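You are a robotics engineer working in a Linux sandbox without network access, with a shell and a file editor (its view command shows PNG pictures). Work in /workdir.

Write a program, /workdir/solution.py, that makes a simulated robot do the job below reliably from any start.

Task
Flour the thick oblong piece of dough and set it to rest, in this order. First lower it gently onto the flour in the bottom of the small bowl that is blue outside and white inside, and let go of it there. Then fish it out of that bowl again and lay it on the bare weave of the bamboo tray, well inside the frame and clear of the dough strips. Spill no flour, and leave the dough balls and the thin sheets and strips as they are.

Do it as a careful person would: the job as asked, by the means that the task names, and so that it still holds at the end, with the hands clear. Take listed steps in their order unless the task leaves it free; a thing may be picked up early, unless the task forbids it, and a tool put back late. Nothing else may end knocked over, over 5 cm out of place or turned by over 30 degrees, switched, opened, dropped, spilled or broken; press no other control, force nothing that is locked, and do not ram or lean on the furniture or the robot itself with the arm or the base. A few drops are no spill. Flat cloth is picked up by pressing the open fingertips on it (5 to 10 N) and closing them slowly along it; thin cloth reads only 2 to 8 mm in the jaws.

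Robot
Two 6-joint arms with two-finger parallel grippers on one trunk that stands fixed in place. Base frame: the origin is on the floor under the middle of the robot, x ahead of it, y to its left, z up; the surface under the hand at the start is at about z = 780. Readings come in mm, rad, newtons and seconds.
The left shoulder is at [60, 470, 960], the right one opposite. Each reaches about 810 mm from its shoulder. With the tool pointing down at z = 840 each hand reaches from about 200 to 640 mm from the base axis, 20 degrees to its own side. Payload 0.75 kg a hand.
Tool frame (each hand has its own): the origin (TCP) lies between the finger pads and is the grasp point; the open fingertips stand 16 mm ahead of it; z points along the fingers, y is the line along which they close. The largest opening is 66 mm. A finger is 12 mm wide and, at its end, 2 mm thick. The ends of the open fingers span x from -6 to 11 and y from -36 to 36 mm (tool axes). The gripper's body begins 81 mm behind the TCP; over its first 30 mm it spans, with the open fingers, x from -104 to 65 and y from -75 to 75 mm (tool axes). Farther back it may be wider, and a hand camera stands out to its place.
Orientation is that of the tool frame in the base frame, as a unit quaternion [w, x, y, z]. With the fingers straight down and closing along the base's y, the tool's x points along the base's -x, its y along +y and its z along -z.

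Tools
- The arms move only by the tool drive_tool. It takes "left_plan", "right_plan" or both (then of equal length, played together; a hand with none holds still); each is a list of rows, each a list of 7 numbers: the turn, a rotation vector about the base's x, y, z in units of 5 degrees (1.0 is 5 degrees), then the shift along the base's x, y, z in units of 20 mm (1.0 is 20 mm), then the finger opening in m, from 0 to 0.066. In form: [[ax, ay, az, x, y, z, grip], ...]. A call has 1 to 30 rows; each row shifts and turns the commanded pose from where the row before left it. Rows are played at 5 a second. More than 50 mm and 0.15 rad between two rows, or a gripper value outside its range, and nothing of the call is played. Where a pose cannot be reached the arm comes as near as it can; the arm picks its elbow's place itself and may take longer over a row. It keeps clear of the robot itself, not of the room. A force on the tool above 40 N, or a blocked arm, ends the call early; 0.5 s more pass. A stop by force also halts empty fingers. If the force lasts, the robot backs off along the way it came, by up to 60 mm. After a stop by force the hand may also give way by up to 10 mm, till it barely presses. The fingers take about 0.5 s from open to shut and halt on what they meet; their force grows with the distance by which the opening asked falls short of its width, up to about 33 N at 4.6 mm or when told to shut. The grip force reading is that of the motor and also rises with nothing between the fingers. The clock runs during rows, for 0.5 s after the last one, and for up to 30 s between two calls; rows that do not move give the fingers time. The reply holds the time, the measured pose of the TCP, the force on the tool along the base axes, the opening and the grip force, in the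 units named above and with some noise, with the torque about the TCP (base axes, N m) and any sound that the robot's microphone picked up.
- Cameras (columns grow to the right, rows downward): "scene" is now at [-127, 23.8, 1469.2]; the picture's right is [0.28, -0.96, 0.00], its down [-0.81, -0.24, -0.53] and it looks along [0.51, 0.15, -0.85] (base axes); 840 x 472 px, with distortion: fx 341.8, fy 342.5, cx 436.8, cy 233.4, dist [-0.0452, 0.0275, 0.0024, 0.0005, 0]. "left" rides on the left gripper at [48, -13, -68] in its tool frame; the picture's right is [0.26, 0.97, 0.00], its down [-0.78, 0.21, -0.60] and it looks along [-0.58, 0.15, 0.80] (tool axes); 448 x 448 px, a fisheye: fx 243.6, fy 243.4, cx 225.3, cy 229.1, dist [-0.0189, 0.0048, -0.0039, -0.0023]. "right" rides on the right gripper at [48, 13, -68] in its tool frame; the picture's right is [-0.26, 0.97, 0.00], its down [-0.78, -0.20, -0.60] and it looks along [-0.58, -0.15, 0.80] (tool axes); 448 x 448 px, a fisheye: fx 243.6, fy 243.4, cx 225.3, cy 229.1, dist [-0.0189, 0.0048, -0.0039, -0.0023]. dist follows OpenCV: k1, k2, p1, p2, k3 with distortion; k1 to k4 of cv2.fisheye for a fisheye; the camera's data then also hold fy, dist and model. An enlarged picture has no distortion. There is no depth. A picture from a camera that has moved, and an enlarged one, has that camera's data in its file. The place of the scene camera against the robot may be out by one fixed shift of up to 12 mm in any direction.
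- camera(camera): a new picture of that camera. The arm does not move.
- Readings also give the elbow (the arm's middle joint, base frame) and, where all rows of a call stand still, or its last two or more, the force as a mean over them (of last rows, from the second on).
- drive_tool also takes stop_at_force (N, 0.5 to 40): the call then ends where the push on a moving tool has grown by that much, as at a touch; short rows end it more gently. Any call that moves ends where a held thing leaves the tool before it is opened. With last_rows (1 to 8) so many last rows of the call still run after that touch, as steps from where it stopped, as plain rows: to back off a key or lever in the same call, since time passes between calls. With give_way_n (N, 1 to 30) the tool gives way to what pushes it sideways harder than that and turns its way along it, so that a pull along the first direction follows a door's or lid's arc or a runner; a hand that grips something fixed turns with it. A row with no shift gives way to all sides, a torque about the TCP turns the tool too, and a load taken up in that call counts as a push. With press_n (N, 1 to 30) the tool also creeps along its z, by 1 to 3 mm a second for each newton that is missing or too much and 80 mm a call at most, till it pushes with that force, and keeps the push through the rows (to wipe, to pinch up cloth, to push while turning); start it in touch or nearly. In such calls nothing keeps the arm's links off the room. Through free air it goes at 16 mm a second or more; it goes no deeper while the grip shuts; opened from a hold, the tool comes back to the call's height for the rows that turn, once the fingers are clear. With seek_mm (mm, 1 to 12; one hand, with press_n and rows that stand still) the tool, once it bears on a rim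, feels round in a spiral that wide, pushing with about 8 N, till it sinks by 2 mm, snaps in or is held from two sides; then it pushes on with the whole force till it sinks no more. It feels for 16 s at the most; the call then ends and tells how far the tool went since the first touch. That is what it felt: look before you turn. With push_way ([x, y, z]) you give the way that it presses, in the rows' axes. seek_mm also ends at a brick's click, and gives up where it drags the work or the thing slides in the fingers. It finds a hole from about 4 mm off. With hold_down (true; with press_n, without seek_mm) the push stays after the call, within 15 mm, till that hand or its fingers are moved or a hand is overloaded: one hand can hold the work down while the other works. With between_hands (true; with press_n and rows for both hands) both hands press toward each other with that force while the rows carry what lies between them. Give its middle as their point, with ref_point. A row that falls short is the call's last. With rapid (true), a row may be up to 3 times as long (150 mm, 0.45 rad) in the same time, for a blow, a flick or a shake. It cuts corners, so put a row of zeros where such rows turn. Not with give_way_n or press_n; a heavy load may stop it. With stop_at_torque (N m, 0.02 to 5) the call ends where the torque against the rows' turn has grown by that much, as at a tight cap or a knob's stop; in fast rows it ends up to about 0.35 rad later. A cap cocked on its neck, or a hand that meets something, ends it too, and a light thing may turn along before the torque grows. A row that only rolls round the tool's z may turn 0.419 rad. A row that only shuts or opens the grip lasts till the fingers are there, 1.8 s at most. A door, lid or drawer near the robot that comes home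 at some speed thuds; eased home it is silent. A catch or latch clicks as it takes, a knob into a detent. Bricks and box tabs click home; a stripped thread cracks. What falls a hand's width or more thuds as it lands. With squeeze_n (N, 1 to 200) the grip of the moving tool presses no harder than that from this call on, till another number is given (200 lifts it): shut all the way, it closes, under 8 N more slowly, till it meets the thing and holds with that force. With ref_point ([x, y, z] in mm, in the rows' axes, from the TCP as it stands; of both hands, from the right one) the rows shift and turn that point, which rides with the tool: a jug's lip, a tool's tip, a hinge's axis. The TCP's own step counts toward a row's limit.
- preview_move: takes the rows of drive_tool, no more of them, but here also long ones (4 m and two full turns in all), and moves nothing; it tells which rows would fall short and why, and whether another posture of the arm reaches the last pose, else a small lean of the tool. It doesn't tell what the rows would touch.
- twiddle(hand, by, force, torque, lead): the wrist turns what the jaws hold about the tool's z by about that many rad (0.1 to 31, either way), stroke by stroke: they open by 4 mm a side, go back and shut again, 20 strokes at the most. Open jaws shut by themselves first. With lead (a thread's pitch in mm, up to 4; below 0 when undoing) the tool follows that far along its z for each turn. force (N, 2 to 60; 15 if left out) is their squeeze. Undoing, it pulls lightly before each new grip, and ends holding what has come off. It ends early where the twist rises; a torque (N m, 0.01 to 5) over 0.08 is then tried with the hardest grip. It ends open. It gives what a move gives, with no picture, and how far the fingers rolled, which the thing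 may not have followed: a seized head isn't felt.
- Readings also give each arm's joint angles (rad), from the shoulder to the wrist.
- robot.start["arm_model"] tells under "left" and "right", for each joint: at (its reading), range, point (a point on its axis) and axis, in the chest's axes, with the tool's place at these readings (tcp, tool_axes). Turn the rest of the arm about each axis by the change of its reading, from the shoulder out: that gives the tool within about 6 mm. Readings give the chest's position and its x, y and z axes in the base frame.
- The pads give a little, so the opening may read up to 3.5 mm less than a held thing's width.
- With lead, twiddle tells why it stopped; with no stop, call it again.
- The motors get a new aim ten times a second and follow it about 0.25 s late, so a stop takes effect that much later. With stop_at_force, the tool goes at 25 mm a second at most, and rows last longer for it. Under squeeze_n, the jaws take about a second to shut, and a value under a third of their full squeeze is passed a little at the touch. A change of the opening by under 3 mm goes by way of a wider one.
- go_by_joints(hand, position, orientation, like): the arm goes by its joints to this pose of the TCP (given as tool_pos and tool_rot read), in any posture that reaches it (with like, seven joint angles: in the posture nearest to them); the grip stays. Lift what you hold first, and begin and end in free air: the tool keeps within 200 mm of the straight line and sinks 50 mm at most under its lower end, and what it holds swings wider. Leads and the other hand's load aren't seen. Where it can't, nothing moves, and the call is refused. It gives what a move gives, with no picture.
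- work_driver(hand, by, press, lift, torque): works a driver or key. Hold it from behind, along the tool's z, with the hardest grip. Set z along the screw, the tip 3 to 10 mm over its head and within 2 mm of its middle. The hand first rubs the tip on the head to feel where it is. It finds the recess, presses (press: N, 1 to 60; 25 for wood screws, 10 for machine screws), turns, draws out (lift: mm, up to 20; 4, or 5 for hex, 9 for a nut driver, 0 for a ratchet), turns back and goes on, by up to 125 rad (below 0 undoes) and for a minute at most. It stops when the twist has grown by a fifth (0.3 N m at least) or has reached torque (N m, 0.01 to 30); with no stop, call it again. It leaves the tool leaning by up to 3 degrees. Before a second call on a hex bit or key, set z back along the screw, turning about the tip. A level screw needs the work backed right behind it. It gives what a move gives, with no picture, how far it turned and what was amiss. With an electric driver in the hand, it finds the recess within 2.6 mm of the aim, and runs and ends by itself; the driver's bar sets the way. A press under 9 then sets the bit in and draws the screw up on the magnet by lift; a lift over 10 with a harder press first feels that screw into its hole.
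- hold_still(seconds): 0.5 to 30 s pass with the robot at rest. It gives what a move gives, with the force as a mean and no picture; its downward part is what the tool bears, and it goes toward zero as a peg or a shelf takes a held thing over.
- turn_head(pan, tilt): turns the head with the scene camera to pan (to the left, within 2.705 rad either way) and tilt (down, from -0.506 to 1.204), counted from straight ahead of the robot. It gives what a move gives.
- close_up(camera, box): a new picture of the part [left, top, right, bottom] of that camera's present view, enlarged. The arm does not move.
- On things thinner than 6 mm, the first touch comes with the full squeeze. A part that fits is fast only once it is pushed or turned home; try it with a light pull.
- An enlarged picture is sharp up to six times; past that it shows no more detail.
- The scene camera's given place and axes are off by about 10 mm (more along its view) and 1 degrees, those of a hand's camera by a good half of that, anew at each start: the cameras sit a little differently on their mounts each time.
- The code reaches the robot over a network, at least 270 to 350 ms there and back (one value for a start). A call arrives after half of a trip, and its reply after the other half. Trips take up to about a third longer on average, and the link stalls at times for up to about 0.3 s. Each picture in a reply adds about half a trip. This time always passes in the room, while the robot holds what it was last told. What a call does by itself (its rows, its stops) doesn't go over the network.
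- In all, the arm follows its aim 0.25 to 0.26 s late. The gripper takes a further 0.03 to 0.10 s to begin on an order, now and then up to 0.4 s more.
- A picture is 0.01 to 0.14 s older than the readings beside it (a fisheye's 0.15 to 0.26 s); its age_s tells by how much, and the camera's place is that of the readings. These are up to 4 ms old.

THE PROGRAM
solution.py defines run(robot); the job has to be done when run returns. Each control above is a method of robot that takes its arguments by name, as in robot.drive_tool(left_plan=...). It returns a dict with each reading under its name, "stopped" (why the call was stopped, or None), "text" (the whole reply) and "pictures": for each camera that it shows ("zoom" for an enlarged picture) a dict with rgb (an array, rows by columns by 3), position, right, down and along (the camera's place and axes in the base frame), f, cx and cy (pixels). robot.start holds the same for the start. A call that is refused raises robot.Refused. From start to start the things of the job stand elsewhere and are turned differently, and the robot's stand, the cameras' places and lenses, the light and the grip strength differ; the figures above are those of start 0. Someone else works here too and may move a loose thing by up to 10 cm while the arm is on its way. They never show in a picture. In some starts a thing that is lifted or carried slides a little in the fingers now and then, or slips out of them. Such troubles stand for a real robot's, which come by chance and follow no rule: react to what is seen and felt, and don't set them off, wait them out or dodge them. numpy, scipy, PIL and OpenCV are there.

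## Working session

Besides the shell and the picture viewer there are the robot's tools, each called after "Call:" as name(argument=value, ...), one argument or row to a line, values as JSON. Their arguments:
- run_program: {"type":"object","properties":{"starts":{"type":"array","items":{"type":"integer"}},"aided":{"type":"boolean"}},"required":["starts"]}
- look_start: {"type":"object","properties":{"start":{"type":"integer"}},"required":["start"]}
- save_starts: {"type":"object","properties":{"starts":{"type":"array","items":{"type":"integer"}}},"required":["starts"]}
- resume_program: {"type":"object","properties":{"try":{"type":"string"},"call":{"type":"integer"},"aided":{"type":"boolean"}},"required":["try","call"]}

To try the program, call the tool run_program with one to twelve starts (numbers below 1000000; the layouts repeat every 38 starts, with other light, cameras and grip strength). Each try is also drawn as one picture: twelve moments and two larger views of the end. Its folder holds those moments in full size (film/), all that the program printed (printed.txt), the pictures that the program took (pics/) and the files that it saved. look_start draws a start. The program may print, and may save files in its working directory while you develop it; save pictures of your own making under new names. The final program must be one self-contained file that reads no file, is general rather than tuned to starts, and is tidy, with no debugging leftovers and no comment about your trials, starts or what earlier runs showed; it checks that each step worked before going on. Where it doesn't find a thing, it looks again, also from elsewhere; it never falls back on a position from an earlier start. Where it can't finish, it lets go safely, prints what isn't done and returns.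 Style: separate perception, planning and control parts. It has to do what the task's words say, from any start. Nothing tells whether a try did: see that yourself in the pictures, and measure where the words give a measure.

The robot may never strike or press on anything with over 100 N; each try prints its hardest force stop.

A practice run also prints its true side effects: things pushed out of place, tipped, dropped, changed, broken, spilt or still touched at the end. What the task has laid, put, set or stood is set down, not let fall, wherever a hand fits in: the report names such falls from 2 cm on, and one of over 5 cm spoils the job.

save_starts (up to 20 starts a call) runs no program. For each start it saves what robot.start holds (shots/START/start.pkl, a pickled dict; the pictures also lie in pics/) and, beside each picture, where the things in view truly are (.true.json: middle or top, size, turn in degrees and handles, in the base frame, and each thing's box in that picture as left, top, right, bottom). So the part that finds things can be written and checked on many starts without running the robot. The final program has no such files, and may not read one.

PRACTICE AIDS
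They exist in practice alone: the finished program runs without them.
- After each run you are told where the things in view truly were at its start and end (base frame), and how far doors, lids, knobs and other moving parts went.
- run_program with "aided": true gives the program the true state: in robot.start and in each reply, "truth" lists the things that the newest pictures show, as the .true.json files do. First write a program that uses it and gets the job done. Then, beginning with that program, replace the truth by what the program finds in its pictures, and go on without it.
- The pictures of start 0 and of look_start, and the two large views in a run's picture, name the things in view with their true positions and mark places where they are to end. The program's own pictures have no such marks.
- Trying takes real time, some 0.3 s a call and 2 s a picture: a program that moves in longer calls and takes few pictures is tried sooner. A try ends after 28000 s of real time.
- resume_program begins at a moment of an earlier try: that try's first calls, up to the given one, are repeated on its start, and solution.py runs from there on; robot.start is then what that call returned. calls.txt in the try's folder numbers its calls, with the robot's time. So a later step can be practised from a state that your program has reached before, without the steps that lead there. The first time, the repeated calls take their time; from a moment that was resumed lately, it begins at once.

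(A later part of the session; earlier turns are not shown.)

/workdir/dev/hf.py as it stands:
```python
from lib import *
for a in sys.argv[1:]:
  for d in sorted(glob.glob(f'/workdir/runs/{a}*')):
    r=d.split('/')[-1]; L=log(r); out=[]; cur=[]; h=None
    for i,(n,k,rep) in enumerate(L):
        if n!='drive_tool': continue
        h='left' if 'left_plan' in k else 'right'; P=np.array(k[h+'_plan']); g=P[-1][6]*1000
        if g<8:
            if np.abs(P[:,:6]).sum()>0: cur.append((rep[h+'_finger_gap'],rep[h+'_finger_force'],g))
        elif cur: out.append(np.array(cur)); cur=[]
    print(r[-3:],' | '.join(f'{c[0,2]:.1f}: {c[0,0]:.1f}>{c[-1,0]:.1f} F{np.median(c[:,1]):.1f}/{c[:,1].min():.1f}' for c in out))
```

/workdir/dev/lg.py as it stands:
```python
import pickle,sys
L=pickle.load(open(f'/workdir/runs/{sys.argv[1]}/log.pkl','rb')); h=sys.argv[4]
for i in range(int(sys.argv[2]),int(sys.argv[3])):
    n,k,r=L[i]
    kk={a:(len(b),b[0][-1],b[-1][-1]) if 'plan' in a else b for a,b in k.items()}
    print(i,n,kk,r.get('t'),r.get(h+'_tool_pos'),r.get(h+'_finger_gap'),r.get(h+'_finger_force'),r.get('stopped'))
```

```bash
cd /workdir/dev; for d in ../runs/124_*; do echo "$d: $(cat $d/printed.txt | tr '\n' '|' | cut -c1-300)"; done; python hf.py 124 2>&1 | cut -c1-250; python lg.py 124_start322 60 128 left | cut -c1-200
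```

```text
../runs/124_start319: [1] t3 l [ 302.1  558.5 1040.6] err [ 2.  -1.3  0.7] rot [-0.9  0.5  0.2] hd -180 lean 1 F [-8. -4. -4.] gap 66.3 0.0|[2] t6 r [ 299.4 -560.1 1040.7] err [-0.7  0.1  0.8] rot [ 1.3  0.6 -0.2] hd 180 lean 1 F [-9.  4. -8.] gap 66.1 0.0|[4] pic ['scene']|[5] pic ['zoom']|    site_at Site(place=array([
../runs/124_start320: [1] t3 l [ 301.   561.9 1040.1] err [0.9 1.9 0. ] rot [-1.1  0.5  0. ] hd 180 lean 1 F [-10.  -5.  -7.] gap 66.2 0.0|[2] t6 r [ 300.7 -561.1 1040.2] err [ 0.6 -1.1  0.1] rot [1.1 0.7 0. ] hd -180 lean 1 F [-10.   4.  -6.] gap 65.9 0.1|[4] pic ['scene']|[5] pic ['zoom']|    site_at Site(place=array([
../runs/124_start321: [1] t2 l [ 301.6  558.4 1039.3] err [ 1.6 -1.7 -0.8] rot [-1.   0.2  0. ] hd 180 lean 1 F [-10.  -4.  -5.] gap 66.0 0.0|[2] t6 r [ 299.4 -559.5 1043.3] err [-0.6  0.4  3.2] rot [1.6 0.9 0.1] hd -180 lean 2 F [-10.   4.  -8.] gap 65.9 0.0|[4] pic ['scene']|[5] pic ['zoom']|    site_at Site(place=arra
../runs/124_start322: [1] t2 l [ 300.5  559.9 1039.8] err [ 0.5 -0.1 -0.2] rot [-1.4  0.3 -0.3] hd 180 lean 1 F [0. 1. 6.] gap 65.6 0.0|[2] t6 r [ 300.  -560.6 1042.1] err [-0.  -0.6  2.1] rot [1.9 0.5 0. ] hd -180 lean 2 F [-9.  4. -6.] gap 66.2 0.0|[4] pic ['scene']|[5] pic ['zoom']|    site_at Site(place=array([ 393.8
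../runs/124_start332: [1] t3 l [ 300.   558.7 1041.7] err [ 0.1 -1.3  1.8] rot [-1.4  0.5 -0.2] hd 180 lean 1 F [-10.  -5.  -6.] gap 66.1 0.0|[2] t6 r [ 300.7 -558.6 1041.4] err [0.8 1.4 1.5] rot [1.4 0.6 0.3] hd -180 lean 1 F [-10.   5.  -6.] gap 65.8 0.0|[4] pic ['scene']|[5] pic ['zoom']|    site_at Site(place=array([
../runs/124_start337: [1] t3 l [ 297.3  558.2 1039.5] err [-2.7 -1.8 -0.4] rot [-0.8  0.6  0.2] hd -180 lean 1 F [-9. -5. -8.] gap 66.0 0.0|[2] t6 r [ 297.9 -556.8 1044.7] err [-2.1  3.2  4.8] rot [1.8 0.8 0.1] hd -180 lean 2 F [-9.  5. -5.] gap 66.2 0.1|[4] pic ['scene']|[5] pic ['zoom']|    site_at Site(place=array([ 4
../runs/124_start342: [1] t2 l [ 300.   559.2 1039.2] err [ 0.  -0.9 -0.7] rot [-0.9  0.3 -0.3] hd 180 lean 1 F [-9. -3. -5.] gap 66.0 0.1|[2] t6 r [ 298.4 -560.  1045.6] err [-1.6 -0.1  5.7] rot [1.9 0.8 0.1] hd -180 lean 2 F [-9.  4. -8.] gap 65.8 0.1|[4] pic ['scene']|[5] pic ['zoom']|    site_at Site(place=array([ 41
../runs/124_start344: [1] t3 l [ 301.   559.5 1041.1] err [ 1.1 -0.5  1.2] rot [-1.5  0.3 -0.1] hd 180 lean 2 F [-10.  -5.  -8.] gap 66.4 0.1|[2] t6 r [ 301.1 -561.3 1042.3] err [ 1.2 -1.3  2.4] rot [1.1 0.8 0.1] hd -180 lean 1 F [-10.   4. -10.] gap 65.9 0.1|[4] pic ['scene']|[5] pic ['zoom']|    site_at Site(place=arra
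../runs/124_start347: [1] t3 l [ 300.9  559.7 1040.6] err [ 0.9 -0.2  0.6] rot [-1.3  0.6  0.1] hd -180 lean 1 F [-9. -4. -5.] gap 66.1 0.0|[2] t6 r [ 301.4 -557.6 1044.7] err [1.4 2.5 4.7] rot [1.6 0.3 0.2] hd -180 lean 2 F [-10.   4.  -8.] gap 66.0 0.0|[4] pic ['scene']|[5] pic ['zoom']|    site_at Site(place=array([ 4
../runs/124_start348: [1] t2 l [ 301.   557.2 1040.3] err [ 0.9 -2.8  0.3] rot [-1.   0.5  0. ] hd 180 lean 1 F [-9. -3. -6.] gap 66.3 0.1|[2] t6 r [ 299.8 -560.2 1042.4] err [-0.3 -0.2  2.4] rot [1.1 0.7 0.2] hd -180 lean 1 F [-11.   4.  -7.] gap 66.1 0.0|[4] pic ['scene']|[5] pic ['zoom']|    site_at Site(place=array([
../runs/124_start350: [1] t2 l [ 299.2  556.2 1038. ] err [-1.  -3.8 -2.1] rot [-1.3  0.7 -0.1] hd 180 lean 1 F [-10.  -3.  -6.] gap 66.0 0.1|[2] t6 r [ 302.  -559.9 1047.2] err [1.8 0.1 7.1] rot [ 1.9  0.7 -0.1] hd 180 lean 2 F [-8.  4. -7.] gap 66.2 0.0|[4] pic ['scene']|[5] pic ['zoom']|    site_at Site(place=array([ 
../runs/124_start351: [1] t3 l [ 295.   560.2 1040.8] err [-4.9  0.2  0.8] rot [-0.7  0.7 -0.3] hd 180 lean 1 F [-10.  -4.  -6.] gap 65.9 0.2|[2] t6 r [ 298.8 -559.8 1043.4] err [-1.1  0.2  3.4] rot [1.5 0.7 0. ] hd -180 lean 2 F [-11.   4. -10.] gap 66.0 0.1|[4] pic ['scene']|[5] pic ['zoom']|    site_at Site(place=arra
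319 7.0: 7.4>7.4 F1.5/1.0 | 4.5: 5.4>5.4 F2.7/2.3
320 7.0: 7.7>7.7 F2.1/1.5 | 4.5: 4.5>4.5 F1.4/1.2
321 7.0: 11.9>11.8 F1.4/1.3 | 4.5: 4.2>4.6 F2.1/1.8
322 7.0: 11.9>11.8 F1.7/1.2 | 4.5: 5.3>5.3 F0.3/0.3 | 4.5: 4.6>4.7 F1.0/0.6
332 7.0: 8.1>8.0 F2.4/1.8 | 4.5: 5.3>5.3 F2.6/2.1
337 7.0: 9.7>9.8 F2.0/1.4 | 7.0: 10.2>10.2 F1.2/1.0 | 4.5: 5.4>5.3 F3.3/2.8
342 7.0: 9.8>9.8 F1.3/1.0 | 7.0: 7.2>7.2 F2.0/1.5 | 4.5: 4.9>4.9 F1.7/1.3
344 7.0: 12.3>12.3 F1.4/1.0 | 4.5: 5.2>5.2 F2.6/2.1
347 7.0: 10.1>10.1 F1.6/1.2 | 4.5: 4.8>4.8 F2.3/1.5
348 7.0: 7.0>7.0 F2.2/1.7 | 7.0: 6.7>6.6 F2.6/1.9 | 4.5: 5.3>4.6 F2.2/2.0
350 7.0: 10.9>10.8 F1.8/1.5 | 7.0: 7.9>7.9 F1.4/1.0 | 4.5: 4.9>4.9 F3.2/2.5
351 7.0: 10.0>9.9 F1.8/1.2 | 4.5: 7.7>5.3 F2.9/2.3
60 drive_tool {'left_plan': (8, 0.06225, 0.036), 'squeeze_n': 200.0} 114.9 [277.0, 28.5, 889.9] 36.4 0.1 None
61 camera {'camera': 'left'} None None None None None
62 drive_tool {'left_plan': (2, 0.036, 0.036)} 122.7 [278.4, 26.7, 907.5] 36.4 0.0 None
63 drive_tool {'left_plan': (1, 0.036, 0.036)} 123.7 [278.0, 27.2, 921.9] 36.4 0.1 None
64 drive_tool {'left_plan': (14, 0.036, 0.036)} 127.4 [303.9, 558.4, 1061.3] 36.4 0.1 None
65 close_up {'camera': 'scene', 'box': [201, 123, 627, 345]} None None None None None
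66 drive_tool {'left_plan': (14, 0.03975, 0.066), 'squeeze_n': 200.0} 131.9 [661.8, 455.5, 922.1] 66.1 0.0 None
67 camera {'camera': 'left'} None None None None None
68 drive_tool {'left_plan': (20, 0.062, 0.038), 'squeeze_n': 200.0} 137.3 [292.9, 17.5, 919.7] 38.3 0.2 None
69 camera {'camera': 'left'} None None None None None
70 close_up {'camera': 'left', 'box': [141, 59, 291, 197]} None None None None None
71 drive_tool {'left_plan': (4, 0.038, 0.038)} 140.1 [289.1, 15.2, 888.1] 38.3 0.0 None
72 camera {'camera': 'left'} None None None None None
73 close_up {'camera': 'left', 'box': [125, 57, 303, 219]} None None None None None
74 drive_tool {'left_plan': (5, 0.038, 0.038)} 143.0 [288.3, 18.4, 854.2] 38.3 0.0 None
75 drive_tool {'left_plan': (5, 0.038, 0.038)} 144.8 [289.4, 18.2, 832.3] 38.3 0.0 None
76 drive_tool {'left_plan': (2, 0.038, 0.038)} 146.0 [290.0, 19.1, 827.8] 38.3 0.0 None
77 drive_tool {'left_plan': (2, 0.038, 0.038)} 147.2 [290.1, 18.8, 824.5] 38.3 0.0 None
78 drive_tool {'left_plan': (2, 0.038, 0.038)} 148.5 [290.1, 18.7, 820.5] 38.3 0.0 None
79 drive_tool {'left_plan': (2, 0.038, 0.038)} 149.7 [290.0, 19.5, 815.7] 38.3 0.2 None
80 drive_tool {'left_plan': (6, 0.0343, 0.0158), 'squeeze_n': 200.0} 152.3 [289.7, 20.2, 813.5] 15.9 0.2 None
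81 drive_tool {'left_plan': (1, 0.012199999999999999, 0.012199999999999999), 'squeeze_n': 200.0} 154.0 [289.9, 20.6, 813.2] 11.8 0.4 None
82 drive_tool {'left_plan': (1, 0.0086, 0.0086), 'squeeze_n': 200.0} 155.7 [289.4, 21.0, 812.6] 8.6 1.1 None
83 drive_tool {'left_plan': (1, 0.0045, 0.0045), 'squeeze_n': 4.0} 157.5 [289.1, 20.5, 812.3] 5.4 2.7 None
84 drive_tool {'left_plan': (1, 0.0045, 0.0045)} 158.5 [289.1, 20.7, 812.1] 5.4 2.1 None
85 drive_tool {'left_plan': (7, 0.0045, 0.0045)} 160.2 [291.2, 15.3, 836.1] 5.3 0.3 stopped in row 4 (left hand): the held thing left the tool; the commanded pose is now the measured one
86 hold_still {'seconds': 0.5} 161.5 [291.2, 15.4, 835.7] 5.3 0.3 None
87 hold_still {'seconds': 0.5} 162.8 [291.1, 15.6, 835.4] 5.3 0.1 None
88 drive_tool {'left_plan': (9, 0.008933333333333333, 0.038), 'squeeze_n': 200.0} 165.9 [291.1, 15.9, 835.1] 37.4 0.0 None
89 drive_tool {'left_plan': (6, 0.038, 0.038)} 167.9 [291.9, 15.9, 911.5] 37.4 0.0 None
90 drive_tool {'left_plan': (16, 0.038, 0.038)} 172.0 [302.0, 555.9, 1064.6] 37.4 0.0 None
91 close_up {'camera': 'scene', 'box': [201, 123, 627, 345]} None None None None None
92 drive_tool {'left_plan': (14, 0.042, 0.066), 'squeeze_n': 200.0} 176.3 [660.3, 456.2, 918.5] 65.8 0.1 None
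93 camera {'camera': 'left'} None None None None None
94 drive_tool {'left_plan': (20, 0.062, 0.038), 'squeeze_n': 200.0} 181.7 [293.1, 20.3, 923.0] 38.4 0.0 None
95 camera {'camera': 'left'} None None None None None
96 close_up {'camera': 'left', 'box': [141, 63, 287, 198]} None None None None None
97 drive_tool {'left_plan': (4, 0.038, 0.038)} 184.4 [288.7, 16.8, 885.9] 38.4 0.0 None
98 camera {'camera': 'left'} None None None None None
99 close_up {'camera': 'left', 'box': [125, 59, 304, 223]} None None None None None
100 drive_tool {'left_plan': (4, 0.038, 0.038)} 187.0 [289.1, 17.4, 856.1] 38.4 0.1 None
101 drive_tool {'left_plan': (5, 0.038, 0.038)} 188.9 [290.5, 16.6, 831.3] 38.4 0.0 None
102 drive_tool {'left_plan': (2, 0.038, 0.038)} 190.1 [290.5, 16.6, 826.6] 38.4 0.0 None
103 drive_tool {'left_plan': (2, 0.038, 0.038)} 191.3 [290.5, 16.3, 822.4] 38.4 0.0 None
104 drive_tool {'left_plan': (2, 0.038, 0.038)} 192.6 [290.8, 15.5, 819.5] 38.4 0.0 None
105 drive_tool {'left_plan': (2, 0.038, 0.038)} 193.8 [290.6, 15.9, 815.1] 38.4 0.1 None
106 drive_tool {'left_plan': (1, 0.038, 0.038)} 194.8 [290.1, 16.5, 812.8] 38.4 0.1 None
107 drive_tool {'left_plan': (6, 0.0343, 0.0158), 'squeeze_n': 200.0} 196.9 [290.0, 16.6, 811.0] 15.8 0.1 None
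108 drive_tool {'left_plan': (1, 0.012199999999999999, 0.012199999999999999), 'squeeze_n': 200.0} 198.4 [289.6, 16.6, 810.6] 12.5 0.0 None
109 drive_tool {'left_plan': (1, 0.0086, 0.0086), 'squeeze_n': 200.0} 199.7 [289.3, 16.5, 810.6] 7.8 0.6 None
110 drive_tool {'left_plan': (1, 0.0045, 0.0045), 'squeeze_n': 4.0} 201.5 [289.2, 16.8, 810.3] 4.9 1.1 None
111 drive_tool {'left_plan': (1, 0.0045, 0.0045)} 203.1 [289.5, 17.1, 810.0] 4.6 1.1 None
112 drive_tool {'left_plan': (8, 0.0045, 0.0045)} 205.5 [291.2, 13.3, 860.6] 4.6 0.9 None
113 drive_tool {'left_plan': (3, 0.0045, 0.0045)} 207.0 [291.3, 13.5, 887.7] 4.6 0.9 None
114 drive_tool {'left_plan': (14, 0.0045, 0.0045)} 210.7 [382.4, 329.1, 898.2] 4.6 1.3 None
115 drive_tool {'left_plan': (13, 0.0045, 0.0045)} 214.1 [659.1, 462.9, 876.5] 4.6 0.8 None
116 close_up {'camera': 'scene', 'box': [201, 123, 627, 345]} None None None None None
117 drive_tool {'left_plan': (5, 0.0045, 0.0045)} 216.6 [663.7, 462.2, 828.5] 4.6 1.2 None
118 drive_tool {'left_plan': (2, 0.0045, 0.0045)} 217.9 [664.0, 462.3, 826.3] 4.6 0.7 None
119 drive_tool {'left_plan': (2, 0.0045, 0.0045)} 219.1 [664.7, 462.1, 823.5] 4.6 1.4 None
120 drive_tool {'left_plan': (2, 0.0045, 0.0045)} 220.4 [665.0, 462.1, 818.9] 4.6 0.6 None
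121 drive_tool {'left_plan': (2, 0.0045, 0.0045)} 221.6 [664.9, 461.9, 815.7] 4.6 1.0 None
122 drive_tool {'left_plan': (2, 0.0045, 0.0045)} 222.8 [664.9, 461.8, 812.6] 4.7 1.5 None
123 drive_tool {'left_plan': (1, 0.0045, 0.0045)} 223.9 [665.1, 461.8, 811.7] 4.7 1.3 None
124 drive_tool {'left_plan': (17, 0.008305882352941175, 0.066), 'squeeze_n': 200.0} 228.6 [665.5, 461.4, 811.9] 66.1 0.0 None
125 drive_tool {'left_plan': (10, 0.066, 0.066)} 231.6 [662.8, 461.9, 878.5] 66.1 0.0 None
126 drive_tool {'left_plan': (3, 0.066, 0.066)} 233.0 [664.2, 462.1, 921.6] 66.1 0.0 None
127 drive_tool {'left_plan': (11, 0.066, 0.066)} 236.1 [301.5, 558.8, 1077.9] 66.1 0.0 None
```

View /workdir/runs/124_start322/film.png

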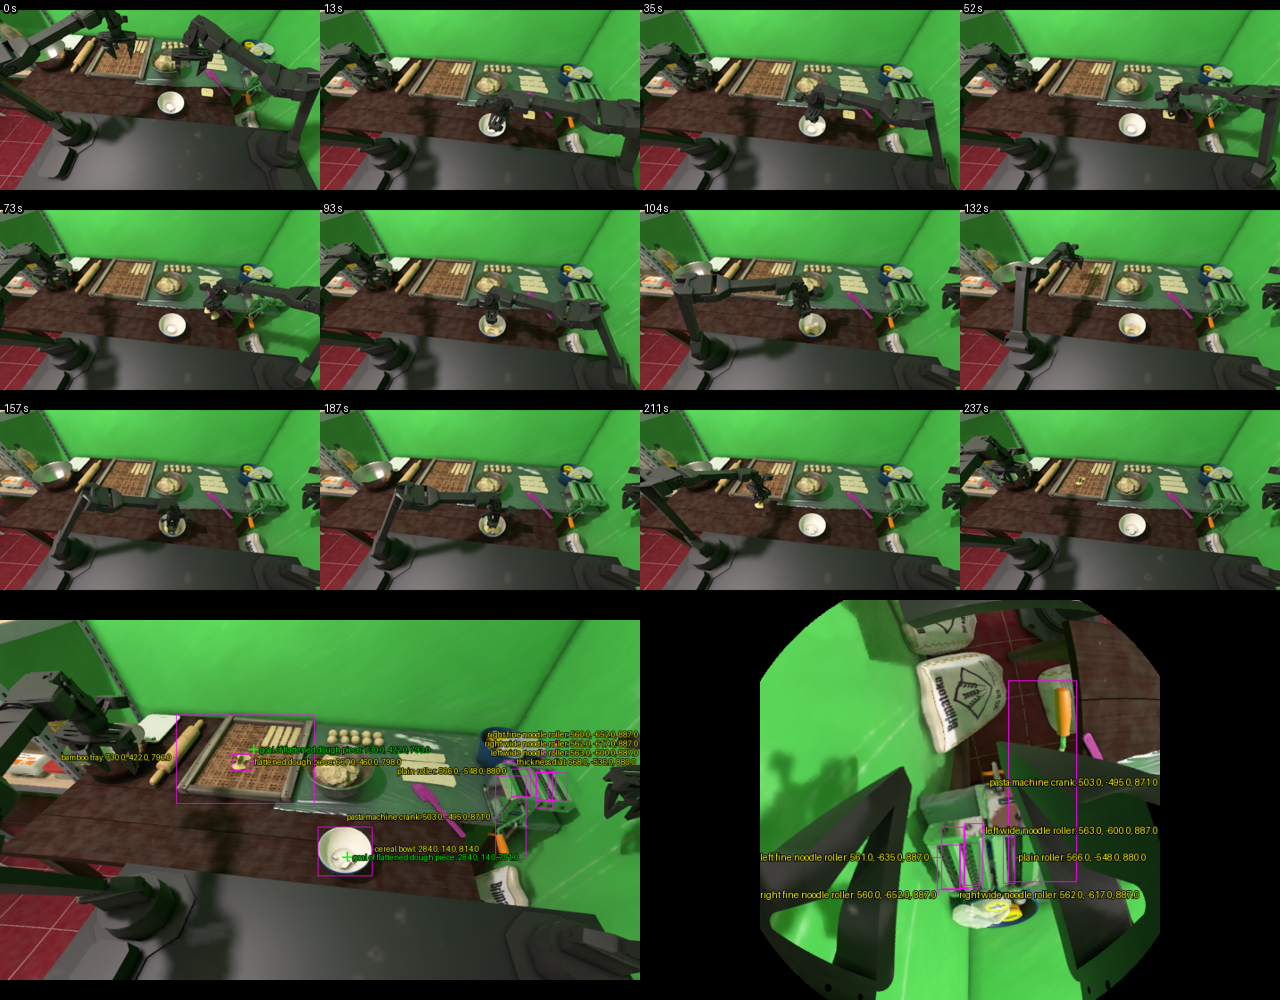

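```bash
cd /workdir/dev; cat rx.py; cat flour.py | head -30; grep -n -i -E "HandError|error|fit_hand|Looking" ../runs/124_start322/printed.txt | cut -c1-200 | head; sed -n '/\[68\]/,/\[89\]/p' ../runs/124_start322/printed.txt | cut -c1-260
```

```text
"""rx.py run from to side [split] : replays logged calls from+1..to, with a hand picture after each"""
import sys,pickle
L=pickle.load(open(f'/workdir/runs/{sys.argv[1]}/log.pkl','rb'))
calls=[(n,k) for n,k,r in L[int(sys.argv[2])+1:int(sys.argv[3])+1]]
open('/workdir/solution.py','w').write('''
import numpy as np
CALLS=%r
def run(robot):
    h=%r
    now=robot.start
    def pic():
        r=robot.camera(camera=h)
        print('   pic',[np.round(np.array(t['centre'])-now[h+'_tool_pos']).tolist() for t in r.get('truth',[]) if t['name'].startswith('flatt')])
    if h+'_tool_pos' in now: pic()
    for n,k in CALLS:
        r=getattr(robot,n)(**k)
        if h+'_tool_pos' in r:
            now=r; print(n,r.get('t'),r.get(h+'_tool_pos'),r.get(h+'_finger_gap'),r.get(h+'_finger_force'),r.get('stopped')); pic()
'''%(calls,sys.argv[4]))
from lib import *
import re
ims=[];lab=[]
for a in sys.argv[1:]:
  for d in sorted(glob.glob(f'/workdir/runs/{a}*')):
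    r=d.split('/')[-1]; L=log(r); Z=pics(L,'zoom')
    col=[]
    for i,p in (Z[0],Z[-1]):
        v=View(p); b=find_bowl(v,TABLE_FRONT,(300.,500.)); t=TopView(v,b,42,790,.6).rgb; col.append(bgr(t/np.percentile(t,99)*255,2.2))
    ims.append(np.vstack(col)); lab.append(r.replace('_start','s'))
    out=[]
    for l in open(d+'/printed.txt'):
        m=re.search(r'(grip_by_steps|pinch|grip|let_go) \[[^]]*\] \[([^]]*)\] F \[([^]]*)\]',l)
        if m:
            p=np.array(m[2].split(),float)
            if np.linalg.norm(p[:2]-b)<40: out.append(f'{m[1][0]}{p[2]:.0f}')
    print(r[9:],*out,end='; ')
mont(ims,'/tmp/m.png',12,.8,labels=lab);print('ok')
16:    fit_hand_error [-0.9  0.6  1.9] 1.1 bowl [283.6  18.7] misfit 0.42 mount [-13.2   0.7   8.4  -0.3   0.3  -0.4]
17:    fit_hand_error [-0.8  0.6  1.9] 1.1 bowl [283.6  18.8] misfit 0.29 mount [-13.2   0.7   8.4  -0.3   0.3  -0.4]
18:    fit_hand_error [-0.8  0.6  1.9] 1.1 bowl [283.6  18.8] misfit 0.28 mount [-13.2   0.7   8.4  -0.3   0.3  -0.4]
81:    fit_hand_error [-1.8 -1.6  0.6] 1.8 bowl [291.7  15.3] misfit 0.44 mount [-3.3  5.9  6.3 -0.6 -0.3  0. ]
82:    fit_hand_error [-1.8 -1.6  0.6] 1.8 bowl [291.7  15.3] misfit 0.43 mount [-3.3  5.9  6.3 -0.6 -0.3  0. ]
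83:    fit_hand_error [-1.8 -1.6  0.6] 1.8 bowl [291.7  15.3] misfit 0.44 mount [-3.3  5.9  6.3 -0.6 -0.3  0. ]
111:Looking again, since the left hand has lost the dough.
[68] t137 l [292.8  18.  905.5] err [1.1 2.7 1.5] rot [-0.4  1.1 -0.2] hd 92 lean 1 F [-9. 19. -3.] gap 38.3 0.2
[69] pic ['left']
[70] pic ['zoom']
    plan_grasp [289.6  15.8] yaw -90 w 21.0 mid [285.6  13.8] area 3522
[71] t140 l [289.4  16.  873.9] err [-0.2  0.2 -0.1] rot [ 0.5 -0.3 -0. ] hd 90 lean 1 F [ 2. -4.  6.] gap 38.3 0.0
[72] pic ['left']
[73] pic ['zoom']
    plan_grasp [289.9  18.2] yaw -90 w 22.0 mid [286.1  14. ] area 3380
[74] t143 l [288.5  19.  840. ] err [-1.4  0.8  0. ] rot [-0.1  0.2 -0.2] hd 90 lean 0 F [ 2. -3.  6.] gap 38.3 0.0
[75] t145 l [289.7  18.8 818.1] err [-0.2  0.5  0.1] rot [-0.2 -0.2 -0.2] hd 90 lean 0 F [ 1. -3.  6.] gap 38.3 0.0
[76] t146 sink [4.] [290.4  19.6 813.6] F [ 2. -5.  6.] gap 38.3 0.0
[77] t147 sink [4.] [290.5  19.3 810.3] F [ 1. -3.  5.] gap 38.3 0.0
[78] t148 sink [4.] [290.5  19.2 806.3] F [ 2. -3.  6.] gap 38.3 0.0
[79] t150 sink [4.] [290.4  20.  801.5] F [ 2. -4.  6.] gap 38.3 0.2
[84] t158 pinch [] [289.4  21.4 797.9] F [ 0. -2.  4.] gap 5.4 2.1
   STOP stopped in row 4 (left hand): the held thing left the tool; the commanded pose is now the 
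[87] t163 l [291.4  16.1 821.2] err [  2.   -5.3 -23.8] rot [-0.6 -0.4  0. ] hd 90 lean 1 F [ 1. -4.  5.] gap 5.3 0.1
Looking again, since the left hand has lost the dough.
[88] t166 let_go [38.] [291.4  16.4 820.9] F [ 3. -5.  0.] gap 37.4 0.0
[89] t168 l [292.2  16.7 897.3] err [  0.7   0.3 -10.7] rot [1.1 0.3 0.2] hd 90 lean 1 F [-0.  0. -8.] gap 37.4 0.0
```

```bash
cd /workdir/dev; grep -H -E "Looking|Done|Not done" ../runs/124_*/printed.txt | cut -c1-260; python lg.py 124_start351 0 130 left | grep -B6 -A4 "force" | cut -c1-260
```

```text
../runs/124_start319/printed.txt:Done: the floured dough rests on the tray's bare weave.
../runs/124_start320/printed.txt:Done: the floured dough rests on the tray's bare weave.
../runs/124_start321/printed.txt:Done: the floured dough rests on the tray's bare weave.
../runs/124_start322/printed.txt:Looking again, since the left hand has lost the dough.
../runs/124_start322/printed.txt:Done: the floured dough rests on the tray's bare weave.
../runs/124_start332/printed.txt:Done: the floured dough rests on the tray's bare weave.
../runs/124_start337/printed.txt:Done: the floured dough rests on the tray's bare weave.
../runs/124_start342/printed.txt:Done: the floured dough rests on the tray's bare weave.
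../runs/124_start344/printed.txt:Done: the floured dough rests on the tray's bare weave.
../runs/124_start347/printed.txt:Done: the floured dough rests on the tray's bare weave.
../runs/124_start348/printed.txt:Done: the floured dough rests on the tray's bare weave.
../runs/124_start350/printed.txt:Done: the floured dough rests on the tray's bare weave.
../runs/124_start351/printed.txt:Looking again, since the right arm stopped in row 8 (right hand): the force on the tool passed its limit at 40 N (the readings are from after the stop); the commanded pose is now the measured one.
../runs/124_start351/printed.txt:Done: the floured dough rests on the tray's bare weave.
27 camera {'camera': 'right'} None None None None None
28 drive_tool {'right_plan': (3, 0.066, 0.066)} 54.4 [297.7, 563.3, 1057.6] 65.9 0.2 None
29 drive_tool {'right_plan': (1, 0.066, 0.066)} 55.4 [297.7, 563.4, 1057.6] 65.9 0.1 None
30 drive_tool {'right_plan': (1, 0.066, 0.066)} 56.5 [297.7, 563.4, 1057.6] 65.9 0.1 None
31 drive_tool {'right_plan': (1, 0.066, 0.066)} 57.5 [297.7, 563.4, 1057.6] 65.9 0.0 None
32 drive_tool {'right_plan': (1, 0.066, 0.066)} 58.5 [297.7, 563.4, 1057.6] 65.9 0.0 None
33 drive_tool {'right_plan': (14, 0.062285714285714285, 0.014), 'squeeze_n': 200.0} 60.9 [297.8, 563.4, 1057.5] 65.9 0.1 stopped in row 8 (right hand): the force on the tool passed its limit at 40 N (the readings are from after the stop); the commanded pose is
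34 hold_still {'seconds': 0.5} 62.2 [297.8, 563.4, 1057.5] 65.9 0.1 None
35 drive_tool {'right_plan': (9, 0.03283333333333333, 0.014), 'squeeze_n': 200.0} 65.4 [297.8, 563.4, 1057.5] 65.9 0.0 None
36 drive_tool {'right_plan': (16, 0.014, 0.014)} 69.5 [297.8, 563.4, 1057.4] 65.9 0.0 None
37 close_up {'camera': 'scene', 'box': [185, 115, 641, 353]} None None None None NoneTraceback (most recent call last):
  File "/workdir/dev/lg.py", line 4, in <module>
    n,k,r=L[i]
          ~^^^
IndexError: list index out of range
```

```bash
cd /workdir/dev; sed -n '/^\[22\]/,/^\[56\]/p' ../runs/124_start351/printed.txt | cut -c1-200; python rx.py 124_start322 79 89 left
```

```text
[22] t48 r [ 424.  -255.   831.2] err [1.5 0.3 1.2] rot [ 0.   0.3 -0.2] hd -90 lean 0 F [4. 3. 6.] gap 65.8 0.1
[23] pic ['right']
    plan_grasp [ 423.3 -254.6] yaw 88 w 60.5 mid [ 423.5 -254.6] area 4507
[24] t50 r [ 421.6 -254.9  810.5] err [-1.7 -0.3  0.5] rot [-0.2 -0.2  0.2] hd -92 lean 0 F [3. 1. 6.] gap 65.8 0.1
[25] pic ['right']
    plan_grasp [ 423.6 -256.3] yaw 90 w 60.5 mid [ 423.9 -254.3] area 4541
[26] t52 r [ 423.1 -255.8  795. ] err [-0.5  0.5 -0. ] rot [ 0.1  0.2 -0. ] hd -90 lean 0 F [4. 4. 6.] gap 65.8 0.0
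[27] pic ['right']
[28] t54 sink [12.] [ 422.3 -257.1  783.5] F [3. 2. 6.] gap 65.8 0.1
[29] t55 sink [2.] [ 422.3 -257.9  781.1] F [4. 2. 7.] gap 65.8 0.1
[30] t56 sink [2.] [ 421.9 -257.9  780.2] F [-0. -1. 11.] gap 65.8 0.0
[31] t58 sink [2.] [ 422.  -257.9  780.2] F [-7. -4. 17.] gap 65.8 0.1
[32] t58 sink [-2.1] [ 422.  -257.9  780.2] F [-1.  0. 13.] gap 65.8 0.1
   STOP stopped in row 8 (right hand): the force on the tool passed its limit at 40 N (the reading
Looking again, since the right arm stopped in row 8 (right hand): the force on the tool passed its limit at 40 N (the readings are from after the stop); the commanded pose is now the measured one.
[35] t65 r [ 420.4 -256.3  906.4] err [ 2.5  1.2 -1.6] rot [-0.2  0.5  0.1] hd -89 lean 1 F [ -2.  -1. -10.] gap 14.0 0.1
[36] t70 r [ 299.  -560.4 1047.4] err [-0.9 -0.4  7.4] rot [-2.2  0.9  0.2] hd -180 lean 2 F [ 1.  0. -9.] gap 14.0 0.1
[37] pic ['zoom']
    site_at Site(place=array([ 413.1, -252.9]), z=780.0, in_bowl=False, crease=None)
    plan_grasp [ 415. -251.] yaw 86 w 39.2 mid [ 413.1 -252.9] area 4328
    site_at Site(place=array([321.6,  69.7]), z=803.0, in_bowl=True, crease=None)
[38] t74 r [ 411.  -258.6  894.6] err [-2.1 -5.7 -9.4] rot [-1.1  0.3 -0.4] hd -94 lean 1 F [-12.  -8.   0.] gap 65.8 0.0
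[39] pic ['right']
    plan_grasp [ 417.7 -258.2] yaw 90 w 31.2 mid [ 417.7 -258.2] area 3870
[40] t76 r [ 416.9 -258.4  873.4] err [-0.8 -0.2 -0.6] rot [-0.   0.3  0.3] hd -90 lean 0 F [1. 2. 6.] gap 65.8 0.0
[41] pic ['right']
    plan_grasp [ 416.7 -258.8] yaw 92 w 31.5 mid [ 417.1 -258.8] area 3817
[42] t78 r [ 416.7 -259.8  830. ] err [ 0. -1.  0.] rot [ 0.1 -0.2 -0.3] hd -88 lean 0 F [3. 2. 6.] gap 65.8 0.0
[43] pic ['right']
    plan_grasp [ 417.4 -259.7] yaw 92 w 31.8 mid [ 417.4 -257.7] area 3853
[44] t80 r [ 417.6 -258.9  811.6] err [0.2 0.8 1.6] rot [0.  0.  0.4] hd -88 lean 0 F [5. 2. 7.] gap 65.8 0.0
[45] pic ['right']
    plan_grasp [ 417.3 -259.9] yaw 94 w 30.6 mid [ 417.7 -257.9] area 3837
[46] t84 r [ 415.8 -261.   793.2] err [-1.4 -1.  -1.8] rot [-0.1 -0.2  0.5] hd -86 lean 0 F [-2. -1.  4.] gap 44.8 0.1
[47] t85 sink [4.] [ 414.9 -261.2  789.2] F [1. 1. 6.] gap 44.8 0.1
[48] t86 sink [4.] [ 414.  -261.9  783.9] F [-5. -4.  6.] gap 44.8 0.0
[50] t90 grip [11.] [ 415.1 -261.3  783.6] F [-5. -4.  2.] gap 10.1 2.0
[51] t92 r [ 418.5 -259.1  825. ] err [3.4 2.2 3. ] rot [ 0.1 -0.1 -0.1] hd -86 lean 0 F [-2. -2. -9.] gap 10.0 1.8
[52] t94 r [ 425.8 -254.   878. ] err [7.3 5.1 4. ] rot [ 0.7 -1.  -0.2] hd -86 lean 1 F [ -1.  -1. -11.] gap 9.9 2.6
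    yaw_for 90
    detour [ 366.6 -222.9]
[53] t97 r [ 367.7 -222.2  876.2] err [1.1 0.7 2.2] rot [-2.3 -0.8  0.7] hd -140 lean 2 F [12. 11. -5.] gap 9.9 1.9
[54] t100 r [322.   65.2 864.1] err [ 0.4 -4.5 -9.9] rot [ 1.4 -1.5 -0.4] hd -90 lean 5 F [-13. -27.  -2.] gap 9.9 1.9
[55] pic ['right']
    see_bowl [319.3  71.7]
[56] t102 r [316.8  70.9 866.5] err [-2.5 -0.8 -3.5] rot [ 1.9 -1.   0.1] hd -90 lean 5 F [ -5. -10.  -7.] gap 9.9 1.5
```

Call:
resume_program(
  try="124_start322",
  call=79,
  aided=true,
)

```text
start 322: the program ran to its end; ended at 174 s after 21 calls; force stops 0; side effects: none; picture: runs/125_start322/film.png
truly, at the start (base frame, mm): flattened dough piece middle [427.0, -215.0, 784.0]; cereal bowl middle [284.0, 14.0, 814.0], turned -42.0 degrees; bamboo tray middle [730.0, 422.0, 796.0], turned -90.0 degrees; dough lump middle [616.0, 74.0, 827.0]; floury dough bowl middle [608.0, 58.0, 827.0], turned -90.0 degrees
truly, at the end (base frame, mm): flattened dough piece middle [286.0, 11.0, 801.0]; cereal bowl middle [284.0, 14.0, 814.0], turned -42.0 degrees; bamboo tray middle [730.0, 422.0, 796.0], turned -90.0 degrees; pasta machine crank middle [503.0, -495.0, 871.0], turned to -0.0 degrees (shut 0.0, open 360.0); left wide noodle roller middle [563.0, -600.0, 887.0], turned to 0.0 degrees (shut 0.0, open 360.0); right wide noodle roller middle [562.0, -617.0, 887.0], turned to 0.0 degrees (shut 0.0, open 360.0); plain roller middle [566.0, -548.0, 880.0], turned to -0.0 degrees (shut 0.0, open 360.0); left fine noodle roller middle [561.0, -635.0, 887.0], turned to 0.0 degrees (shut 0.0, open 360.0); right fine noodle roller middle [560.0, -652.0, 887.0], turned to 0.0 degrees (shut 0.0, open 360.0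); floury dough bowl middle [608.0, 58.0, 827.0], turned -90.0 degrees; dough lump middle [616.0, 74.0, 827.0]; thickness dial middle [668.0, -536.0, 880.0], turned to 45.0 degrees (shut 0.0, open 270.0); purple spatula middle [522.0, -296.0, 784.0], turned -151.0 degrees
truly, parts that move: pasta machine crank turns from 0 (shut) to 360 (open) degrees: -0 at the start, -0 to -0 on the way, -0 at the end; plain roller turns from 0 (shut) to 360 (open) degrees: -0 at the start, -0 to -0 on the way, -0 at the end; left wide noodle roller turns from 0 (shut) to 360 (open) degrees: 0 at the start, 0 to 0 on the way, 0 at the end; right wide noodle roller turns from 0 (shut) to 360 (open) degrees: 0 at the start, 0 to 0 on the way, 0 at the end; left fine noodle roller turns from 0 (shut) to 360 (open) degrees: 0 at the start, 0 to 0 on the way, 0 at the end; right fine noodle roller turns from 0 (shut) to 360 (open) degrees: 0 at the start, 0 to 0 on the way, 0 at the end; thickness dial turns from 0 (shut) to 270 (open) degrees: 45 at the start, 45 to 45 on the way, 45 at the end
   pic [[-8.0, -6.0, -16.0]]
drive_tool 153.0 [289.9, 20.2, 813.6] 16.3 0.4 None
   pic [[-6.0, -5.0, -14.0]]
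drive_tool 155.3 [289.8, 20.4, 813.2] 11.7 0.2 None
   pic [[-6.0, -5.0, -13.0]]
drive_tool 157.3 [289.6, 20.5, 813.0] 8.7 0.1 None
   pic [[-6.0, -6.0, -13.0]]
drive_tool 159.6 [289.7, 20.5, 812.3] 4.7 1.1 stopped in row 1 (left hand): the held thing left the tool; the commanded pose is now the measured one
   pic [[-5.0, -6.0, -12.0]]
drive_tool 161.2 [289.6, 20.6, 812.2] 4.7 1.5 None
   pic [[-5.0, -6.0, -12.0]]
drive_tool 163.9 [290.5, 15.5, 866.9] 4.7 1.7 None
   pic [[-4.0, -6.0, -14.0]]
hold_still 165.7 [290.8, 15.1, 867.9] 4.7 1.6 None
   pic [[-5.0, -5.0, -15.0]]
hold_still 167.5 [290.7, 14.6, 868.6] 4.7 1.7 None
   pic [[-5.0, -6.0, -15.0]]
drive_tool 171.2 [290.8, 14.5, 868.8] 37.6 0.1 None
   pic [[-5.0, -4.0, -68.0]]
drive_tool 173.8 [293.8, 8.2, 967.6] 37.6 0.0 None
   pic [[-8.0, 3.0, -167.0]]
```

```bash
cd /workdir/dev; python rx.py 124_start322 87 87 left
```

```text
(no output)
```

Call:
resume_program(
  try="124_start322",
  call=87,
  aided=true,
)

```text
start 322: the program ran to its end; ended at 163 s after 1 calls; force stops 0; side effects: dough piece is still touched; something was spilt; picture: runs/126_start322/film.png
truly, at the start (base frame, mm): flattened dough piece middle [427.0, -215.0, 784.0]; cereal bowl middle [284.0, 14.0, 814.0], turned -42.0 degrees; bamboo tray middle [730.0, 422.0, 796.0], turned -90.0 degrees; dough lump middle [616.0, 74.0, 827.0]; floury dough bowl middle [608.0, 58.0, 827.0], turned -90.0 degrees
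truly, at the end (base frame, mm): flattened dough piece middle [286.0, 14.0, 801.0]; cereal bowl middle [284.0, 14.0, 814.0], turned -42.0 degrees; bamboo tray middle [730.0, 422.0, 796.0], turned -90.0 degrees; pasta machine crank middle [503.0, -495.0, 871.0], turned to -0.0 degrees (shut 0.0, open 360.0); left wide noodle roller middle [563.0, -600.0, 887.0], turned to 0.0 degrees (shut 0.0, open 360.0); right wide noodle roller middle [562.0, -617.0, 887.0], turned to 0.0 degrees (shut 0.0, open 360.0); plain roller middle [566.0, -548.0, 880.0], turned to -0.0 degrees (shut 0.0, open 360.0); left fine noodle roller middle [561.0, -635.0, 887.0], turned to 0.0 degrees (shut 0.0, open 360.0); floury dough bowl middle [608.0, 58.0, 827.0], turned -90.0 degrees; right fine noodle roller middle [560.0, -652.0, 887.0], turned to 0.0 degrees (shut 0.0, open 360.0); dough lump middle [616.0, 74.0, 827.0]; purple spatula middle [522.0, -296.0, 784.0], turned -151.0 degrees; thickness dial middle [668.0, -536.0, 880.0], turned to 45.0 degrees (shut 0.0, open 270.0)
truly, parts that move: pasta machine crank turns from 0 (shut) to 360 (open) degrees: -0 at the start, -0 to -0 on the way, -0 at the end; left wide noodle roller turns from 0 (shut) to 360 (open) degrees: 0 at the start, 0 to 0 on the way, 0 at the end; right wide noodle roller turns from 0 (shut) to 360 (open) degrees: 0 at the start, 0 to 0 on the way, 0 at the end; plain roller turns from 0 (shut) to 360 (open) degrees: -0 at the start, -0 to -0 on the way, -0 at the end; left fine noodle roller turns from 0 (shut) to 360 (open) degrees: 0 at the start, 0 to 0 on the way, 0 at the end; right fine noodle roller turns from 0 (shut) to 360 (open) degrees: 0 at the start, 0 to 0 on the way, 0 at the end; thickness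 dial turns from 0 (shut) to 270 (open) degrees: 45 at the start, 45 to 45 on the way, 45 at the end
   pic [[-5.0, -2.0, -34.0]]
```

Call:
resume_program(
  try="124_start322",
  call=84,
  aided=true,
)

```text
start 322: the program ran to its end; ended at 159 s after 1 calls; force stops 0; side effects: dough piece is still touched; picture: runs/127_start322/film.png
truly, at the start (base frame, mm): flattened dough piece middle [427.0, -215.0, 784.0]; cereal bowl middle [284.0, 14.0, 814.0], turned -42.0 degrees; bamboo tray middle [730.0, 422.0, 796.0], turned -90.0 degrees; dough lump middle [616.0, 74.0, 827.0]; floury dough bowl middle [608.0, 58.0, 827.0], turned -90.0 degrees
truly, at the end (base frame, mm): flattened dough piece middle [284.0, 15.0, 800.0]; cereal bowl middle [284.0, 14.0, 814.0], turned -42.0 degrees; bamboo tray middle [730.0, 422.0, 796.0], turned -90.0 degrees; pasta machine crank middle [503.0, -495.0, 871.0], turned to -0.0 degrees (shut 0.0, open 360.0); left wide noodle roller middle [563.0, -600.0, 887.0], turned to 0.0 degrees (shut 0.0, open 360.0); right wide noodle roller middle [562.0, -617.0, 887.0], turned to 0.0 degrees (shut 0.0, open 360.0); plain roller middle [566.0, -548.0, 880.0], turned to -0.0 degrees (shut 0.0, open 360.0); left fine noodle roller middle [561.0, -635.0, 887.0], turned to 0.0 degrees (shut 0.0, open 360.0); floury dough bowl middle [608.0, 58.0, 827.0], turned -90.0 degrees; right fine noodle roller middle [560.0, -652.0, 887.0], turned to 0.0 degrees (shut 0.0, open 360.0); dough lump middle [616.0, 74.0, 827.0]; purple spatula middle [522.0, -296.0, 784.0], turned -151.0 degrees; thickness dial middle [668.0, -536.0, 880.0], turned to 45.0 degrees (shut 0.0, open 270.0)
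truly, parts that move: pasta machine crank turns from 0 (shut) to 360 (open) degrees: -0 at the start, -0 to -0 on the way, -0 at the end; left wide noodle roller turns from 0 (shut) to 360 (open) degrees: 0 at the start, 0 to 0 on the way, 0 at the end; right wide noodle roller turns from 0 (shut) to 360 (open) degrees: 0 at the start, 0 to 0 on the way, 0 at the end; plain roller turns from 0 (shut) to 360 (open) degrees: -0 at the start, -0 to -0 on the way, -0 at the end; left fine noodle roller turns from 0 (shut) to 360 (open) degrees: 0 at the start, 0 to 0 on the way, 0 at the end; right fine noodle roller turns from 0 (shut) to 360 (open) degrees: 0 at the start, 0 to 0 on the way, 0 at the end; thickness dial turns from 0 (shut) to 270 (open) degrees: 45 at the start, 45 to 45 on the way, 45 at the end
   pic [[-5.0, -6.0, -12.0]]
```

```bash
cd /workdir/dev; ls ../runs/126_start322/pics ../runs/127_start322/pics; python - <<'E'
import cv2,glob,numpy as np
ims=[cv2.imread(sorted(glob.glob(f'/workdir/runs/{r}/pics/*_left.png'))[-1]) for r in ('127_start322','126_start322')]
cv2.imwrite('/tmp/m.png',np.hstack([cv2.resize(i[40:340,70:370],None,fx=2.2,fy=2.2,interpolation=cv2.INTER_CUBIC) for i in ims]))
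E
```

```text
../runs/126_start322/pics:
112_left.json
112_left.png

../runs/127_start322/pics:
109_left.json
109_left.png
```

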